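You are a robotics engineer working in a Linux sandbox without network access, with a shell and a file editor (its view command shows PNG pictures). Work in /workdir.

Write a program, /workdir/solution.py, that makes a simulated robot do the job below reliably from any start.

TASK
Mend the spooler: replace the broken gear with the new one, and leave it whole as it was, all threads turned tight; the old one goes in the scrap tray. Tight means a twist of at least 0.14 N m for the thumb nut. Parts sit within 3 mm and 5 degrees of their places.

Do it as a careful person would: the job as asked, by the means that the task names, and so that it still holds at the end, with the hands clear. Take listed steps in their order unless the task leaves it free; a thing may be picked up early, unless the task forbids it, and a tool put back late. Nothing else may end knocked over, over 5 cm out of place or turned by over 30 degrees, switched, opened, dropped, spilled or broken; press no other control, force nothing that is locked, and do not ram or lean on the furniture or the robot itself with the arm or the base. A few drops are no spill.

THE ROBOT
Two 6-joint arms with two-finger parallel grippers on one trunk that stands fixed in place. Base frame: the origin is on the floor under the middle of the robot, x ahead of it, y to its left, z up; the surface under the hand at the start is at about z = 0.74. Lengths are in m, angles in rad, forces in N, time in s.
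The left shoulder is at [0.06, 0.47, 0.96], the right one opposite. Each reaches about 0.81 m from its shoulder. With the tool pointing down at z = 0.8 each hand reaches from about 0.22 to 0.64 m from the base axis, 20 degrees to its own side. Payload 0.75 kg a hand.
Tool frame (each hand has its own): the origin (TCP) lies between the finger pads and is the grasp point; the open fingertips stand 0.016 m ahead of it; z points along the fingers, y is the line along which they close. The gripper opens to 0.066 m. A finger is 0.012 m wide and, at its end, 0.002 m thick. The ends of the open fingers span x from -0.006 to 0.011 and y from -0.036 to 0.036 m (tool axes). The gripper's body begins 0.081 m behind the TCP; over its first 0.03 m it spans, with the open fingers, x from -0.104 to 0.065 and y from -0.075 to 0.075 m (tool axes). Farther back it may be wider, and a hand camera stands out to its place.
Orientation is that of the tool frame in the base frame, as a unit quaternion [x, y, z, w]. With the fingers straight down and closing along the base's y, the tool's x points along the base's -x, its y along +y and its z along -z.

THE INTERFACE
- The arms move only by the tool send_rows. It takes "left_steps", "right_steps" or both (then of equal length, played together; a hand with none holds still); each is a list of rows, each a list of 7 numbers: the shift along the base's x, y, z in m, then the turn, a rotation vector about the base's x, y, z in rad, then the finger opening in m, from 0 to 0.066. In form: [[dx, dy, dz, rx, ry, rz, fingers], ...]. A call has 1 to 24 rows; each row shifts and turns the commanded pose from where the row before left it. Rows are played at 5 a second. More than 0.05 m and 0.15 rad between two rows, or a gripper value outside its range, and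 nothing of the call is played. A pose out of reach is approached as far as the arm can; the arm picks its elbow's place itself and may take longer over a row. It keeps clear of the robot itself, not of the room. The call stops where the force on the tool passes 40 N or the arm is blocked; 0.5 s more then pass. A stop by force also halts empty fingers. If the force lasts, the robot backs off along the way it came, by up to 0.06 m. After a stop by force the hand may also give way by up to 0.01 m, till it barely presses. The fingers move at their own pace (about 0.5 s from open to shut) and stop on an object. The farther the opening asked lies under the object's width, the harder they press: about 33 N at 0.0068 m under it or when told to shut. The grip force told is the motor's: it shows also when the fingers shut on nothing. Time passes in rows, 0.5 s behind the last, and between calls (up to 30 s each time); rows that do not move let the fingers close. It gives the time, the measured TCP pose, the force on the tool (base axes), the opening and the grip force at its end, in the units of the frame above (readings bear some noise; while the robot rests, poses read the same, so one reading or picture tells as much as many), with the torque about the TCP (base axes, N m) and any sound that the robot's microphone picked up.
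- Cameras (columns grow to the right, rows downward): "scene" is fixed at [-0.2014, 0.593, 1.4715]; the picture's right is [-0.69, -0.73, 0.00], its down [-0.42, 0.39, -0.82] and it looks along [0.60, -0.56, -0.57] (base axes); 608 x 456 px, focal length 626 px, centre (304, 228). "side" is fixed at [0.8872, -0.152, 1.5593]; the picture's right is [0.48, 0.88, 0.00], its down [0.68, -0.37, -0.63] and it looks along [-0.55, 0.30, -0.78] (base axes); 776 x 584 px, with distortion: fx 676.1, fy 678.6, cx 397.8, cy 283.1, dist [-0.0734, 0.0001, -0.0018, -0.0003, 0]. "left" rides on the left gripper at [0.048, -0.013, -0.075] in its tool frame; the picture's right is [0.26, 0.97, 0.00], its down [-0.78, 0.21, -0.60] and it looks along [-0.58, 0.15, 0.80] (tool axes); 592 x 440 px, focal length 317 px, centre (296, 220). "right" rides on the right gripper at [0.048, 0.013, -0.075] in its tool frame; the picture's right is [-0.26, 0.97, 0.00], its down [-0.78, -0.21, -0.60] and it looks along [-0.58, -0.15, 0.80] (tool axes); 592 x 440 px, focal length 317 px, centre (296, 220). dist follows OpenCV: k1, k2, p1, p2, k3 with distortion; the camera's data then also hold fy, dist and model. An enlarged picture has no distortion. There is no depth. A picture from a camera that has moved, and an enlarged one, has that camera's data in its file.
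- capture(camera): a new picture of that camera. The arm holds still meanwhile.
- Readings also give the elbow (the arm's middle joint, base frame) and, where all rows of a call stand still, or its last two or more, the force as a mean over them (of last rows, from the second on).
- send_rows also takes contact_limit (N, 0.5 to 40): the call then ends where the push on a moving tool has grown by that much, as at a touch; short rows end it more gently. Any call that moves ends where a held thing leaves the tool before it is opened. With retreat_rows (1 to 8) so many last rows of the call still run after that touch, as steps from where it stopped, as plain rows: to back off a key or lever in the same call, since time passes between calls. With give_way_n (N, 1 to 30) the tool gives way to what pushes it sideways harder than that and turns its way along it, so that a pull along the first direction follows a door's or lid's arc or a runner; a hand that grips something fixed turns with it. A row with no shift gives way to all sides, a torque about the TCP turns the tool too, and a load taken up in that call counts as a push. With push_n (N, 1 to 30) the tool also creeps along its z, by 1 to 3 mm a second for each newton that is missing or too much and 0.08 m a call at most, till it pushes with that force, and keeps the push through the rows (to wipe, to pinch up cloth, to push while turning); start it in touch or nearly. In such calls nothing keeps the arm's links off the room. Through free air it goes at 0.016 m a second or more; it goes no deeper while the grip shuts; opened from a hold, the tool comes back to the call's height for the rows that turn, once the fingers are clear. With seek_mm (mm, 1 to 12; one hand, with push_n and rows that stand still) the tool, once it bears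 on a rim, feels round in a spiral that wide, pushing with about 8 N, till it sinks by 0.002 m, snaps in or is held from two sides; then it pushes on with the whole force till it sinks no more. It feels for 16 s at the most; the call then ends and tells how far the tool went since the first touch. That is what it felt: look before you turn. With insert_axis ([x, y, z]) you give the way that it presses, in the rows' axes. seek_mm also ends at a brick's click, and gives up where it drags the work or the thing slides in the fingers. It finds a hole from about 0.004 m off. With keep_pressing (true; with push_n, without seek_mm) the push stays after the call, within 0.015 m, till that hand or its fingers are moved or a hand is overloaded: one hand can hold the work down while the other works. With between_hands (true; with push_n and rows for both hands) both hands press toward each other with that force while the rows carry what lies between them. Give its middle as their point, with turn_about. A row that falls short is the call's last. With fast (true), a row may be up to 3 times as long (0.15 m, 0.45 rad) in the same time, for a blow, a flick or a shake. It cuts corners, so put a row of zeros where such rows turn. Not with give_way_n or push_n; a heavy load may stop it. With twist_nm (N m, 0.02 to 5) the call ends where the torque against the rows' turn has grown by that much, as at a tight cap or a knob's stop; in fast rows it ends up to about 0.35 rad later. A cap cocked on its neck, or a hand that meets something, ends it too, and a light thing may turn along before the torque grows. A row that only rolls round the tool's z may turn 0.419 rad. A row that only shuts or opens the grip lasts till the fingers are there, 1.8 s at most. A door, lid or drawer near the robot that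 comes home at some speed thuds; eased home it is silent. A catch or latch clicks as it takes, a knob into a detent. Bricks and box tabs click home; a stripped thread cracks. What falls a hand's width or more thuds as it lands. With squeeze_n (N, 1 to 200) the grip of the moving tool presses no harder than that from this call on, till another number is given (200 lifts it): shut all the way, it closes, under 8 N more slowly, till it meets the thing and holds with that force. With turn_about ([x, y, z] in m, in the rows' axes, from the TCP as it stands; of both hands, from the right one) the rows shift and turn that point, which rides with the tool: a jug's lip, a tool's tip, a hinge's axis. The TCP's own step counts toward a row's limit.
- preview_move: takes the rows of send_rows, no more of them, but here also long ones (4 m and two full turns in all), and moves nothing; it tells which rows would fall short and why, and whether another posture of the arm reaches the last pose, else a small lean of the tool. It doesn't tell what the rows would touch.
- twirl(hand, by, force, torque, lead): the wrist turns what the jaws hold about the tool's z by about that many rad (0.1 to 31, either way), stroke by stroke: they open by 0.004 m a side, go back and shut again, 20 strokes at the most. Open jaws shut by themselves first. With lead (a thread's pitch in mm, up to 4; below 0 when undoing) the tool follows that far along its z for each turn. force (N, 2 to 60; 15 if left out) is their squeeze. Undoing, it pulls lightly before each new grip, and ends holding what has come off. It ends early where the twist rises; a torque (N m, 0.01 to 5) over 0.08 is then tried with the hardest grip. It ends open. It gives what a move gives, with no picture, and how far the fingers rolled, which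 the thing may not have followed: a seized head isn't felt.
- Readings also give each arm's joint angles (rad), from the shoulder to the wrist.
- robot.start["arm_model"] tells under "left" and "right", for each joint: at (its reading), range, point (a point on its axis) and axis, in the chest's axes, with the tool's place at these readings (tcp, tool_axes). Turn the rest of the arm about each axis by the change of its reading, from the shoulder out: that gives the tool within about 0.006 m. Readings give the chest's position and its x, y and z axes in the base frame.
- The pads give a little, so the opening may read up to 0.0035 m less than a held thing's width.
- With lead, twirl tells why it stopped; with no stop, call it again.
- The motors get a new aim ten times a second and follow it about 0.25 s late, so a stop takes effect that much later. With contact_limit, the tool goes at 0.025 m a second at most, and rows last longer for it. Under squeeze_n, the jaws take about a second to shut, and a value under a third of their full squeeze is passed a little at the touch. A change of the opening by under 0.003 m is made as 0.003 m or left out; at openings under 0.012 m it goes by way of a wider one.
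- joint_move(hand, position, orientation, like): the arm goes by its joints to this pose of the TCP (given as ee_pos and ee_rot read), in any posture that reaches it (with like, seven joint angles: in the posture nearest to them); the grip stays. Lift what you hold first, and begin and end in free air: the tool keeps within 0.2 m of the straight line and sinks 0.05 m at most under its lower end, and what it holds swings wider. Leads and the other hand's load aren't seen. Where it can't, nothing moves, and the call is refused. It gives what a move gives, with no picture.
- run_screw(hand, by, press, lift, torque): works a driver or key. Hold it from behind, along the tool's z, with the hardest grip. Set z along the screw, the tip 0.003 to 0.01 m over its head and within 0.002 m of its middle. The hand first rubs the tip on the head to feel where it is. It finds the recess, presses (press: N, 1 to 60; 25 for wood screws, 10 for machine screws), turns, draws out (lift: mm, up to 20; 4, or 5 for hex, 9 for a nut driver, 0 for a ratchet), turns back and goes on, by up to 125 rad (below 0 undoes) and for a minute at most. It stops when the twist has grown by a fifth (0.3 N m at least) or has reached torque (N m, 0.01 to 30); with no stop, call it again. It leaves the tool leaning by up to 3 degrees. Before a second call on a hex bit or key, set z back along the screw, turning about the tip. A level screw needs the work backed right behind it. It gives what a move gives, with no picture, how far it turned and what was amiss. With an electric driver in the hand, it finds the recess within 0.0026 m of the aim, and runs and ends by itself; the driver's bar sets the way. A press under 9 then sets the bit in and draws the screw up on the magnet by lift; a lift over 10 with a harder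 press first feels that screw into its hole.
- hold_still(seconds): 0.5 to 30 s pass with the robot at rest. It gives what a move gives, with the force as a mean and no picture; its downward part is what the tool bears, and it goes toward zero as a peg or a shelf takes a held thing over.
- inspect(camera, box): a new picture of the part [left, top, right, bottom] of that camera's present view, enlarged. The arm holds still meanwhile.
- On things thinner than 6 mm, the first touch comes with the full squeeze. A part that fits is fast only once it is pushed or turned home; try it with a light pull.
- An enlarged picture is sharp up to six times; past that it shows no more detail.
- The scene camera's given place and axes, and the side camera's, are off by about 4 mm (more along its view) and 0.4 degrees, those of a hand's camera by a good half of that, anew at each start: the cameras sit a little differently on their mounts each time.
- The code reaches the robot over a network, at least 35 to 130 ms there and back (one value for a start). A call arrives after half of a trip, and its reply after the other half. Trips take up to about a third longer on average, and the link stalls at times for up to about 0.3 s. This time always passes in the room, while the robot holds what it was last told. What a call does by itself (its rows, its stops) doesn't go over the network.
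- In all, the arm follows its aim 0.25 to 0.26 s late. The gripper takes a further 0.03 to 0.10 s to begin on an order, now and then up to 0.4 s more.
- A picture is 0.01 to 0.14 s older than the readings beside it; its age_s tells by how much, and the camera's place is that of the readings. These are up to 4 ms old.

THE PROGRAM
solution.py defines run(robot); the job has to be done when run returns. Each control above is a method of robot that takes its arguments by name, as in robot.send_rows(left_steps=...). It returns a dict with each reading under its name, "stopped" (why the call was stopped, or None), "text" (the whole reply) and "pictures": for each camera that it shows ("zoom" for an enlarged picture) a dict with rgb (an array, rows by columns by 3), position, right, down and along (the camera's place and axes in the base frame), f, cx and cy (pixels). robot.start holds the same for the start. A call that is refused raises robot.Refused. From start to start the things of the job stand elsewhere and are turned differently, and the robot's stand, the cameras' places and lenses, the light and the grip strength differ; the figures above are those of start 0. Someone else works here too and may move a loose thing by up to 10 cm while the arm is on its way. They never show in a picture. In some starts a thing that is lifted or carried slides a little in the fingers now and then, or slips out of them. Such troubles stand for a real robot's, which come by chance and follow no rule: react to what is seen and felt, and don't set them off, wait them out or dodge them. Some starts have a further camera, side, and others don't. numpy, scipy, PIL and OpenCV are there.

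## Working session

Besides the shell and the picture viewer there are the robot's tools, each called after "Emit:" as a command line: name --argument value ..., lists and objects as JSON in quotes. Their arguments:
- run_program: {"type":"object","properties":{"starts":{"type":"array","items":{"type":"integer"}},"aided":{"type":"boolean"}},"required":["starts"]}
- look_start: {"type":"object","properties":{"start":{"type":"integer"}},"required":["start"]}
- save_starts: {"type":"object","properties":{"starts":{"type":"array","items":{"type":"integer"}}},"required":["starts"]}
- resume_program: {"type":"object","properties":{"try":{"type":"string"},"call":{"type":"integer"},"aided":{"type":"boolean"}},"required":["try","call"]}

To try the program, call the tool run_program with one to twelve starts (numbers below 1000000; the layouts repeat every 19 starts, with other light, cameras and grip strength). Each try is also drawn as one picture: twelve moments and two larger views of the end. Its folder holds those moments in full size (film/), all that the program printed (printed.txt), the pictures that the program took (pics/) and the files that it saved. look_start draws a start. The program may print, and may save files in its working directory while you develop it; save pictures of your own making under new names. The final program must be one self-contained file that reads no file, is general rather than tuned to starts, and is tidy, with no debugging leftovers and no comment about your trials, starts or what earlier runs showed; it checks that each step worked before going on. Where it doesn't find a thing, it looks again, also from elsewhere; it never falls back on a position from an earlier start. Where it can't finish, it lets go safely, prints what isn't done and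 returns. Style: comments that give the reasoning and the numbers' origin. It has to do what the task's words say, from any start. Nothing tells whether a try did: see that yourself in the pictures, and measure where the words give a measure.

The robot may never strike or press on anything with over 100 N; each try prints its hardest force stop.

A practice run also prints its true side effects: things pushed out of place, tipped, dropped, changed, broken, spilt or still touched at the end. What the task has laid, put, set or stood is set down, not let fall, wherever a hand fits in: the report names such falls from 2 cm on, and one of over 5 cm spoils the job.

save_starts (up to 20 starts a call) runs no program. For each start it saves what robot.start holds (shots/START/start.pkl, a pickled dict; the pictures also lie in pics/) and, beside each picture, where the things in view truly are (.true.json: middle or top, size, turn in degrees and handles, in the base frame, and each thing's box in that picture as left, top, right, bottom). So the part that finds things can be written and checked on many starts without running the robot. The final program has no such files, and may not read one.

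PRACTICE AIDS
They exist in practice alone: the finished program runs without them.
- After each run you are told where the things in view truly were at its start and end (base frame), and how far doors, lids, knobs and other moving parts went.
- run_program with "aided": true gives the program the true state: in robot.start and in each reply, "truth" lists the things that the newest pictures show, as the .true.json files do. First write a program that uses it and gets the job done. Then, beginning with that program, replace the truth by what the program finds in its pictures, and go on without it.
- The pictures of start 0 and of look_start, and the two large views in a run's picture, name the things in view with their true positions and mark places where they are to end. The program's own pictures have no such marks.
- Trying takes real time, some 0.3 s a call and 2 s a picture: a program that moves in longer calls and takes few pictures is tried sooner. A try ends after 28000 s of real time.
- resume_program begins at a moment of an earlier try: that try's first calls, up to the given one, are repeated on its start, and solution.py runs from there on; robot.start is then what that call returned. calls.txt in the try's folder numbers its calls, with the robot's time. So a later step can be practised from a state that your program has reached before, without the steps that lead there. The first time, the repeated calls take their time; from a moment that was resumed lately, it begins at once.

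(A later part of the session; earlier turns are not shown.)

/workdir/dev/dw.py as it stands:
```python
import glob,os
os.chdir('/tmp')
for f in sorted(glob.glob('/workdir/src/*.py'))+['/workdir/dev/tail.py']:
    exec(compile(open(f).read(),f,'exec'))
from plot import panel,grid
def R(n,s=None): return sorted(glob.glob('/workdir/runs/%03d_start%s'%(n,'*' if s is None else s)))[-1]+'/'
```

View /tmp/v.png

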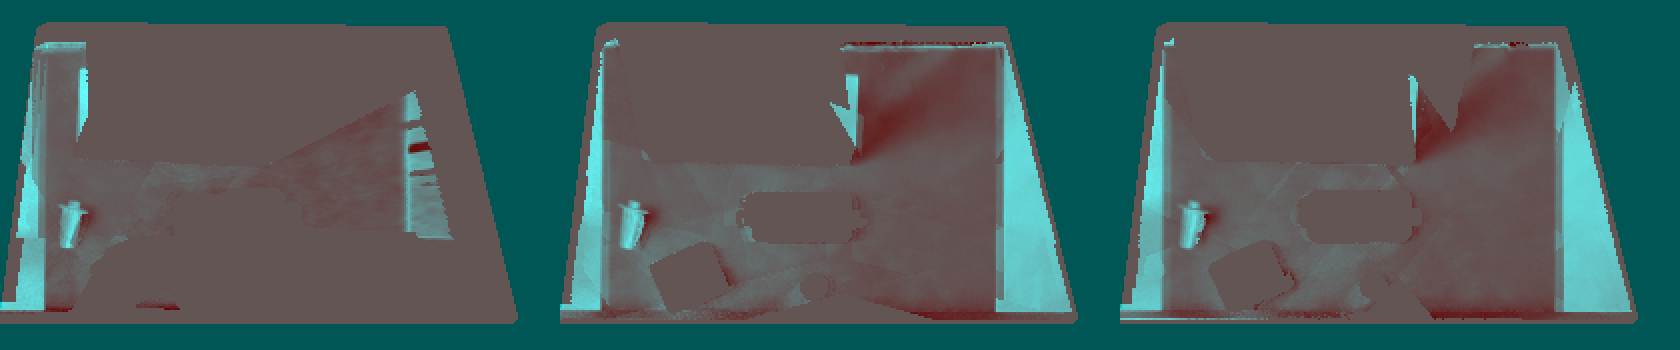

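```bash
cd /workdir && wc -l src/*.py && cat src/c_vision.py
```

```text
    85 src/a_geom.py
   116 src/b_mesh.py
   392 src/c_vision.py
   117 src/d_parts.py
   295 src/e_arm.py
   248 src/f_bench.py
   211 src/g_plan.py
   534 src/h_job.py
  1998 total
# ---------------------------------------------------------------- fitting a shape to a picture

# Brightness and two opponent colours; colour counts more, since shadows change brightness alone.
OPPONENT = np.array([[0.25, 0.35, 0.15], [1.0, -1.0, 0.0], [0.0, -1.0, 1.0]]).T
# The clear cover may be darker or lighter than what is behind it, but it is always greener, by
# about 6 grey levels. These RGB weights give zero for white and for the table, lit or shaded.
GREENNESS = 3 * np.linalg.solve(OPPONENT, (-0.575, 1, -0.425))


class View:
    """One picture. Poses in it are given in the camera's axes (right, down, along)."""

    def __init__(self, picture, enlarged=1.0):
        self.rgb = picture["rgb"]
        self.blur = np.sqrt(enlarged)    # an edge's doubt in pixels, against a plain picture's
        self.f = picture["f"]
        self.centre = np.array([picture["cx"], picture["cy"]]) - 0.5
        self.size = np.array(self.rgb.shape[1::-1])
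        axes = np.array([picture["right"], picture["down"], picture["along"]]).T
        self.camera = pose(Rotation.from_matrix(axes).as_matrix(), picture["position"])
        self.tones = self.rgb.astype(np.float32) @ OPPONENT.astype(np.float32)

    def project(self, points):
        return points[..., :2] / np.maximum(points[..., 2:], 1e-3) * self.f + self.centre

    def rays(self, pixels):
        flat = (np.asarray(pixels, float) - self.centre) / self.f
        return np.concatenate([flat, np.ones_like(flat[..., :1])], -1)

    def holds(self, pixels, margin=0):
        return ((pixels > margin) & (pixels < self.size - 1 - margin)).all(-1)


def sample(image, pixels):
    pixels = pixels.astype(np.float32)
    return cv2.remap(image, pixels[..., 0], pixels[..., 1], cv2.INTER_LINEAR,
                     borderMode=cv2.BORDER_REPLICATE)


def cast(view, meshes, pixels, up):
    """Depth, expected RGB and mesh number of the nearest face at each pixel; behind all lies
    the table."""
    count, p = len(pixels), pixels.astype(np.float32)
    depth, owner = np.full(count, np.inf), np.full(count, -1)
    colour = np.tile(PAINT_RGB[PAINT_INDEX["table"]], (count, 1))
    for number in sorted(range(len(meshes) if count else 0), key=lambda k: not meshes[k].opaque):
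        mesh = meshes[number]
        faces = np.flatnonzero(mesh.fronts & (mesh.quads[..., 2].min(1) > 2 * MM))
        corners = view.project(mesh.quads[faces]).astype(np.float32)
        low, high = corners.min(1), corners.max(1)
        near = ((high >= p.min(0)) & (low <= p.max(0))).all(1)
        if not near.any():
            continue
        faces, corners, low, high = faces[near], corners[near], low[near], high[near]
        some = np.flatnonzero(((p >= low.min(0)) & (p <= high.max(0))).all(1))
        x, y = p[some, :1], p[some, 1:]
        i, j = np.nonzero((x >= low[:, 0]) & (x <= high[:, 0]) & (y >= low[:, 1]) & (y <= high[:, 1]))
        i = some[i]
        a = corners[j] - p[i, None]
        b = np.roll(a, -1, axis=1)
        inside = (a[..., 0] * b[..., 1] - a[..., 1] * b[..., 0] <= 1e-3).all(1)
        i, j = i[inside], faces[j[inside]]
        reach = ((mesh.normals[j] * mesh.quads[j, 0]).sum(1)
                 / np.minimum((mesh.normals[j] * view.rays(pixels[i])).sum(1), -1e-9))
        order = np.argsort(-reach)
        order = order[reach[order] < depth[i[order]]]
        i, j = i[order], j[order]
        if mesh.opaque:    # upright faces get about half the light of level ones; white stays bright
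            shade = np.where(mesh.paint[j] == PAINT_INDEX["white"], 0.06, 0.38)
            light = 1 - shade * (1 - np.clip(mesh.normals[j] @ up, -0.5, 1))
            depth[i], owner[i] = reach[order], number
            colour[i] = PAINT_RGB[mesh.paint[j]] * light[:, None]
        else:              # the cover lets through about half of the light, and adds some green
            colour[i] = 0.45 * colour[i] + (38, 54, 52)
    return depth, colour, owner


class Outline:
    """Points on the edges of a mesh that show in a view, each with the edge's direction and the
    contrast expected across it. around lists the other meshes in view; up is the world's up."""

    def __init__(self, view, mesh, T, around, up):
        self.view, self.glass = view, not mesh.opaque
        body = mesh.moved(T)
        front = body.fronts[body.sides]
        drawn = (front[:, 0] != front[:, 1]) | (front[:, 0] & body.sharp)
        edge = np.flatnonzero(drawn & (body.edges[..., 2].min(1) > 10 * MM))
        ends = view.project(body.edges[edge])
        near = ((ends.max(1) > 0) & (ends.min(1) < view.size)).all(1)
        edge, length = edge[near], norm(ends[near, 1] - ends[near, 0])
        run = np.r_[0, np.cumsum(length)]
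        marks = np.arange(0.5, run[-1], max(2.0 * view.blur, run[-1] / 1200))
        k = np.searchsorted(run, marks) - 1
        self.edge, self.part = edge[k], (marks - run[k]) / length[k]
        self.along = mesh.edges[self.edge, 1] - mesh.edges[self.edge, 0]
        self.points = mesh.edges[self.edge, 0] + self.part[:, None] * self.along
        self.contrast = np.zeros_like(self.points)
        self.keep(view.holds(self.placed(T)[1], 3))

        seen, pixels, across = self.placed(T)
        both = np.r_[pixels + 0.6 * across, pixels - 0.6 * across]
        depth, colour, owner = cast(view, [body, *around], both, up)
        step = np.subtract(*(colour @ OPPONENT).reshape(2, -1, 3))
        if self.glass:
            step = np.outer(step @ GREENNESS, unit(GREENNESS))
        self.contrast = unit(step) * (norm(GREENNESS) if self.glass else 1)
        nearer = depth.reshape(2, -1) < seen[:, 2] - 1.0 * MM - 2 * seen[:, 2] / view.f
        free = ~nearer.all(0) & ~(nearer & (owner.reshape(2, -1) > 0)).any(0)
        self.keep(free & (norm(step) > 14))

    def keep(self, which):
        for name in ("edge", "part", "along", "points", "contrast"):
            setattr(self, name, getattr(self, name)[which])

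    def placed(self, T):
        """The points in the camera's axes, their pixels and the edge normals in the picture."""
        seen = apply(T, self.points)
        pixels = self.view.project(seen)
        tangent = unit(self.view.project(seen + 1e-3 * self.along @ T[:3, :3].T) - pixels)
        return seen, pixels, np.c_[-tangent[:, 1], tangent[:, 0]]

    def search(self, T, reach):
        """Look across each edge for the three best steps of the expected contrast."""
        _, self.pixels, self.across = self.placed(T)
        offsets = np.arange(-reach - 2, reach + 2.1, 0.5)
        tangent = np.c_[self.across[:, 1], -self.across[:, 0]]
        lines = self.pixels[:, None] + offsets[:, None] * self.across[:, None]
        tones = sum(sample(self.view.tones, lines + s * tangent[:, None]) for s in (-1, 0, 1)) / 3
        tones = cv2.GaussianBlur(tones, (7, 1), 1.4)
        step = tones[:, 4:] - tones[:, :-4]
        score = (step * self.contrast[:, None]).sum(2)
        if self.glass:    # where it mirrors the ceiling it is bright instead of green
            score = np.maximum(score, 0.4 * step[..., 0] * np.sign(self.contrast @ GREENNESS)[:, None])
        else:
            score -= 0.4 * np.sqrt(np.maximum((step ** 2).sum(2) - score ** 2, 0))
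        left, mid, right = score[:, :-2], score[:, 1:-1], score[:, 2:]
        peaks = np.where((mid > left) & (mid >= right) & (mid > 4), mid, 0)
        best = np.argsort(-peaks, axis=1)[:, :3]
        left, mid, right, peaks = (np.take_along_axis(v, best, 1) for v in (left, mid, right, peaks))
        fine = 0.25 * (right - left) / np.maximum(2 * mid - left - right, 1e-6)
        self.found = offsets[3:-3][best] + np.clip(fine, -0.25, 0.25)
        self.strength = peaks ** 2 / (peaks ** 2 + 9.0 ** 2) * peaks / np.maximum(peaks[:, :1], 1e-6)

    def misses(self, T, spread):
        """For each point: pixels to the edge found, its weight, and how a nudge of T moves it."""
        seen = apply(T, self.points)
        moved = ((self.view.project(seen) - self.pixels) * self.across).sum(1)
        miss = self.found - moved[:, None]
        weight = self.strength / (1 + (miss / spread) ** 2) ** 2
        total = weight.sum(1)
        flat = (self.across * seen[:, :2]).sum(1) / seen[:, 2]
        pull = np.c_[self.across, -flat] * self.view.f / seen[:, 2:]
        return ((weight * miss).sum(1) / np.maximum(total, 1e-9), np.minimum(total, 1),
                np.c_[pull, np.cross(seen - T[:3, 3], pull)])

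    def best_shift(self, T, reach, blur):
        """The shift in pixels that lays most of the outline on edges, and how well it then fits."""
        _, pixels, across = self.placed(T)
        tones = cv2.GaussianBlur(self.view.tones, (0, 0), blur)
        slopes = np.dstack([cv2.Sobel(tones, -1, 1, 0), cv2.Sobel(tones, -1, 0, 1)]) * blur / 4
        slopes = np.pad(slopes, ((reach, reach), (reach, reach), (0, 0)))
        wanted = np.c_[self.contrast * across[:, :1], self.contrast * across[:, 1:]]
        stride, votes = max(1, int(blur)), 0
        chosen = np.flatnonzero(self.view.holds(pixels))[::max(1, len(pixels) // 300)]
        for (x, y), w in zip(np.rint(pixels[chosen]).astype(int), wanted[chosen].astype(np.float32)):
            patch = slopes[y:y + 2 * reach + 1:stride, x:x + 2 * reach + 1:stride]
            votes = votes + np.clip(patch @ w / 25, -0.3, 1)
        if not len(chosen):
            return np.zeros(2), 0.0
        row, column = np.unravel_index(np.argmax(votes), votes.shape)
        return np.array([column, row]) * stride - reach, votes.max() / len(chosen)


class Guess:
    """A mesh at a pose in the camera's axes, where it is expected with the information matrix
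    doubt. A guess that rides is expected to move along with the first guess of its fit.
    The fit leaves here the pose and its covariance, the number of outline points that should show
    (shown), that of those on edges (count), their share (support) and the verdict (seen)."""

    def __init__(self, mesh, T, doubt, rides=False, start=None):
        self.mesh, self.prior, self.doubt, self.rides = mesh, T, doubt, rides
        self.T = T if start is None else start
        self.outlines, self.traced = [], None

    def trace(self, views, around, up):
        self.traced = self.T
        outlines = [Outline(view, self.mesh, self.T, around, up) for view in views]
        self.outlines = [outline for outline in outlines if len(outline.points) > 5]

    def stale(self):
        return self.traced is None or abs(gap(self.T, self.traced) / np.repeat([MM, DEG], 3)).max() > 1


def lever(arm):
    """How a nudge about one point shows at another, arm away from it."""
    matrix = np.eye(6)
    matrix[:3, 3:] = np.cross(arm, np.eye(3))
    return matrix


def fit(views, guesses, around, up, reaches=(6, 3, 2)):
    """Move the guesses till their outlines lie on the edges of the views, which share one camera
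    pose. reaches tells for each round how many pixels away an edge is sought."""
    first, size = guesses[0], 6 * len(guesses)
    for reach in reaches:
        solids = [(guess, guess.mesh.moved(guess.T)) for guess in guesses]
        for guess in guesses:
            if guess.stale():
                guess.trace(views, around + [m for g, m in solids if g is not guess], up)
            for outline in guess.outlines:
                outline.search(guess.T, np.ceil(reach * outline.view.blur) + 1)
        for spread in np.geomspace(reach, max(reach / 3, 1.0), 5):
            information, pull = np.zeros((size, size)), np.zeros(size)
            for k, guess in enumerate(guesses):
                own, J, prior = slice(6 * k, 6 * k + 6), np.eye(6, size, 6 * k), guess.prior
                if guess.rides:
                    prior = first.T @ inv(first.prior) @ prior
                    J[:, :6] = -lever(prior[:3, 3] - first.T[:3, 3])
                information += J.T @ guess.doubt @ J
                pull += J.T @ guess.doubt @ gap(prior, guess.T)
                for outline in guess.outlines:
                    miss, weight, J = outline.misses(guess.T, spread * outline.view.blur)
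                    # Neighbouring points err alike, so each counts as if good to about 2 pixels.
                    weight = weight / (2 * spread * outline.view.blur) ** 2
                    information[own, own] += J.T @ (J * weight[:, None])
                    pull[own] += J.T @ (weight * miss)
            covariance = np.linalg.inv(information)
            for guess, step in zip(guesses, (covariance @ pull).reshape(-1, 6)):
                guess.T = nudged(guess.T, step)
    for k, guess in enumerate(guesses):
        hits = np.concatenate([[0]] + [o.misses(guess.T, 1.5 * o.view.blur)[1] for o in guess.outlines])
        guess.support, guess.count, guess.shown = hits.mean(), hits.sum(), len(hits) - 1
        guess.seen = guess.support > 0.3 and guess.count > 25
        guess.covariance = covariance[6 * k:6 * k + 6, 6 * k:6 * k + 6]


def doubt_of(metres, radians, axes=np.eye(3)):
    """An information matrix from standard deviations along and about the given axes."""
    both = np.kron(np.eye(2), axes)
    spread = np.r_[np.broadcast_to(metres, 3), np.broadcast_to(radians, 3)]
    return both @ np.diag(spread ** -2.0) @ both.T


def search(view, mesh, T, reach, around, up, rolls=(0,), blur=2.0):
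    """T turned about the camera so that the outline lies on edges, within reach pixels."""
    outline = Outline(view, mesh, T, around, up)
    if len(outline.points) < 20:
        return T
    middle = unit(apply(T, outline.points).mean(0))
    found = []
    for roll in rolls:
        rolled = pose(rot(middle * roll)) @ T
        offset, score = outline.best_shift(rolled, int(reach), blur)
        aim = unit(view.rays(view.project(middle) + offset))
        found.append((pose(swing(middle, aim)) @ rolled, score))
    return max(found, key=lambda f: f[1])[0]


# ---------------------------------------------------------------- finding a thing by its colours

def chroma(rgb):
    """Hue and saturation as a vector, shortened for vivid colours, and a little of the brightness."""
    rgb = np.asarray(rgb, np.float32) + 4
    total = rgb.sum(-1)
    r, g, b = np.moveaxis(rgb, -1, 0) / total
    hue = np.stack([0.866 * (r - b), g - (r + b) / 2], -1)
    return np.concatenate([hue / np.sqrt(norm(hue) + 0.03)[..., None], 0.1 * np.log(total)[..., None]], -1)


def silhouette(view, meshes, margin):
    mask = np.zeros(view.rgb.shape[:2], np.uint8)
    for mesh in meshes:
        for corners in view.project(mesh.quads[mesh.fronts & (mesh.quads[..., 2].min(1) > 2 * MM)]):
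            cv2.fillConvexPoly(mask, np.int32(np.clip(corners, -1e4, 1e4)), 1)
    return cv2.dilate(mask, np.ones((2 * margin + 1,) * 2)) > 0


def top_view(mesh):
    """Sample points of what shows from above, and of the table round it, with their colours."""
    lens = View({"rgb": np.zeros((1, 1, 3)), "f": 2000, "cx": 0.5, "cy": 0.5, "position": 2 * UP,
                 "right": (1, 0, 0), "down": (0, -1, 0), "along": -UP})    # a pixel is 1 mm
    mesh = mesh.moved(inv(lens.camera))
    corners = lens.project(mesh.quads.reshape(-1, 3))
    pixels = np.stack(np.meshgrid(*map(np.arange, corners.min(0) - 15, corners.max(0) + 15, (3, 3))), -1)
    depth, colour, _ = cast(lens, [mesh], pixels.reshape(-1, 2), -UP)
    points = np.c_[pixels.reshape(-1, 2) * (MM, -MM), np.maximum(2 - depth, 0)]
    bare = (colour == PAINT_RGB[PAINT_INDEX["table"]]).all(1)
    away = 3 * cv2.distanceTransform(np.uint8(bare).reshape(pixels.shape[:2]), cv2.DIST_L2, 3).ravel()
    pick = np.random.default_rng(0).permutation
    on, off = pick(np.flatnonzero(~bare))[:160], pick(np.flatnonzero((away > 5) & (away < 14)))[:80]
    return points[on], colour[on], points[off]


class Chart:
    """Several pictures of the table, laid on a grid over it. Each shot is a view, the camera's
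    pose and the meshes, in the camera's axes, that hide something in it. Where the table's top is
    given, only what shows against it counts: the floor beside it has the colour of some parts."""

    CELL = 4 * MM
    GRID = np.stack(np.meshgrid(np.arange(0.1, 0.8, CELL), np.arange(-0.56, 0.56, CELL), indexing="ij"), -1)
    TABLE = chroma(PAINT_RGB[PAINT_INDEX["table"]])

    def __init__(self, shots, level, top=None):
        self.level, self.shots, self.layers = level, [], {}
        for view, camera, hiding in shots:
            rgb = cv2.GaussianBlur(view.rgb, (3, 3), 0).astype(np.float32)
            shown = ~silhouette(view, hiding, 4)
            if top is not None:
                rays = view.rays(np.dstack(np.meshgrid(*map(np.arange, view.size)))) @ camera[:3, :3].T
                spots = camera[:2, 3] + rays[..., :2] * (camera[2, 3] - level) / np.maximum(-rays[..., 2:], 1e-3)
                shown &= sample(top, np.clip((spots - self.GRID[0, 0]) / self.CELL, -1, 999)[..., ::-1]) > 0
            # White balance: most of what is bluish right before the robot is the table.
            near = (self.GRID[..., 0] < 0.6) & (abs(self.GRID[..., 1]) < 0.4)
            seen = sample(np.dstack([rgb, shown]), self.pixels(view, camera, 0))[near]
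            inside = view.holds(self.pixels(view, camera, 0))[near]
            table = seen[inside & (seen[:, 3] > 0.9) & (seen[:, 2] > np.maximum(1.04 * seen[:, 0], 45)), :3]
            if len(table) > 100:
                rgb *= PAINT_RGB[PAINT_INDEX["table"]] / np.median(table, 0)
                shown &= rgb.max(2) > 35    # the robot is black
                self.shots.append((view, camera, hiding, np.dstack([chroma(rgb), shown]).astype(np.float32)))

    def pixels(self, view, camera, height):
        points = np.dstack([self.GRID, np.full(self.GRID.shape[:2], self.level + height)])
        return view.project(apply(inv(camera), points))

    def likeness(self, colour, height, spread):
        """For each cell: 1 where it has this chroma, 0 where it is spread off or does not show."""
        if height not in self.layers:
            self.layers[height] = []
            for view, camera, _, image in self.shots:
                pixels = self.pixels(view, camera, height)
                layer = sample(image, pixels)
                # Steep views count most: less is hidden in them, and they are sharper.
                steep = (1 + (norm(self.GRID - camera[:2, 3]) / (camera[2, 3] - self.level)) ** 2) ** -2
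                self.layers[height].append((layer[..., :3], (layer[..., 3] > 0.9) * view.holds(pixels) * steep))
        total, weight = np.zeros((2, *self.GRID.shape[:2]), np.float32)
        for layer, shown in self.layers[height]:
            total += shown * np.maximum(1 - norm(layer - colour) / spread, -0.5)
            weight += shown
        return total / np.maximum(weight, 0.02)

    def table(self):
        """The cells of bare table, and those within the hull of its larger patches."""
        bare = self.likeness(self.TABLE, 0, 0.2) > 0.3
        patches = cv2.findContours(np.uint8(bare), cv2.RETR_EXTERNAL, cv2.CHAIN_APPROX_SIMPLE)[0]
        hull = cv2.convexHull(np.concatenate([p for p in patches if cv2.contourArea(p) > 0.1 * bare.sum()]))
        return bare, cv2.fillConvexPoly(np.zeros(bare.shape, np.uint8), hull, 1)

    def scan(self, pattern, turns, allowed=True):
        """For each turn of a top view: its score and pose at the likeliest allowed place, the best
        first. The points round it should be bare table or, if it is raised, at least unlike it."""
        points, colours, around = pattern
        maps, terms, edge = {}, [], int(norm(around).max() / self.CELL) + 2
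        for point, colour in zip(points, colours):
            key = (*np.rint(colour / 12), round(point[2] / 0.006) * 0.006)
            if key not in maps:
                spread = max(norm(chroma(colour) - self.TABLE), 0.08)
                maps[key] = np.pad(self.likeness(chroma(colour), key[3], spread), edge) / len(points)
            terms.append(key)
        if around[0, 2] > 0:
            misfit = np.maximum(maps[max(terms, key=terms.count)] * len(points), 0)
        else:
            misfit = np.maximum(0.6 - np.pad(self.likeness(self.TABLE, 0, 0.2), edge), 0)
        maps["around"] = -0.5 * misfit / len(around)
        terms += ["around"] * len(around)
        found, (rows, columns) = [], self.GRID.shape[:2]
        for turn in turns:
            score = np.full((rows, columns), np.where(allowed, 0, -9), np.float32)
            steps = np.rint(apply(spin(z=turn), np.r_[points, around])[:, :2] / self.CELL).astype(int) + edge
            for key, (i, j) in zip(terms, steps):
                score += maps[key][i:i + rows, j:j + columns]
            found.append((score.max(), shift(*self.GRID.reshape(-1, 2)[score.argmax()], self.level) @ spin(z=turn)))
        return sorted(found, key=lambda f: -f[0])

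    def sharpness(self, mesh, T, reach):
        """How well the mesh's outline at about this pose lies on edges: 0 by chance, 0.3 if it is there."""
        scores, weights = [0], [10]
        for view, camera, hiding, _ in self.shots:
            S = inv(camera) @ T
            if view.holds(view.project(apply(S, (mesh.low + mesh.high) / 2))):
                outline = Outline(view, mesh, S, hiding, camera[2, :3])
                scores.append(outline.best_shift(S, reach, 1.5)[1] - 0.2)
                weights.append(len(outline.points))
        return np.average(scores, weights=weights)

    def find(self, mesh, turns, reach, height=0.0, allowed=True):
        """Colours propose poses at this height, and edges choose among the best of them.
        Gives a score and the pose."""
        pattern = top_view(mesh)
        pattern = pattern[0] + height * UP, pattern[1], pattern[2] + height * UP
        proposals = [(score, raised(T, height)) for score, T in self.scan(pattern, turns, allowed)[:12]]
        return max(((score + self.sharpness(mesh, T, reach), T) for score, T in proposals), key=lambda f: f[0])
```

```bash
cd /workdir && cat dev/seektest.py && cat dev/mk.sh && cat dev/sum.sh
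```

```text
from dw import *
import glob,sys,time
files=sorted(glob.glob('/workdir/runs/053_start*/seek*%s.pkl'%sys.argv[1]))
for f in files[int(sys.argv[2])::int(sys.argv[3])]:
    b,t,shots,truth=seek(f);t0=time.time()
    if not truth or truth['centre'][2]<.5: continue
    shots=[(v,c,h+[b.STAND.moved(inv(c))]) for v,c,h in shots];m=b.masked(shots)
    J=sorted((b.judge(t,T,s,m) for T,s in b.proposals(t,shots)),key=lambda j:-j[0])
    e=[norm(apply(b.B@j[2],t.middle)-truth['centre'])*1e3 for j in J];good=[j for j,x in zip(J,e) if x<25];bad=[j for j,x in zip(J,e) if x>=25]
    print('R',f[23:-4],len(shots),'good',good and '%.0f/%.2f t%.0f(%s)'%(good[0][0],good[0][1],lean_of(good[0][2])/DEG,truth['tilt']),'bad',bad and '%.0f/%.2f %s'%(bad[0][0],bad[0][1],'LF'[bad[0][3]!=LYING]),'%.0fs'%(time.time()-t0),flush=True)
#!/bin/bash
# usage: [INJECT=n] [MENU="[(7,'pick'),..]"] mk.sh [STOP] [RESUME]
cd /workdir; (cat src/*.py dev/tail.py; echo "STOP=${1:-10}"; echo "INJECT=${INJECT:-0}"; echo "TILT=${TILT:-0}"; echo "MENU=${MENU:-[]}"; if [ -n "$2" ]; then echo "RESUME='/workdir/runs/$2'"; else echo "RESUME=None"; fi) > solution.py; python3 -c "import ast;ast.parse(open('solution.py').read())"; python3 -m pyflakes solution.py 2>/dev/null | grep -v "unused\|redefin" | head
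#!/bin/bash
# usage: sum.sh RUN [starts]: events of each try
r=$(printf %03d $1); shift
for d in ${@:-$(ls -d /workdir/runs/${r}_start* | sed 's/.*start//' | sort -n)}; do echo -n "--- $d: "; grep -a "!! \|=== STEP" /workdir/runs/${r}_start$d/log.txt | grep -v "RECOVER\|heard: \(pop\|snap\)$\|PRINT Trying again: the [a-z]* arm stopped" | sed 's/=== STEP \([0-9]\).*/S\1/; s/!! //; s/PRINT //; s/Trying again: //; s/stopped: stopped in row [0-9]* //; s/; the commanded.*//; s/(the readings.*//' | cut -c1-120 | tr '\n' ';' | cut -c1-${W:-1100}; echo; done
```

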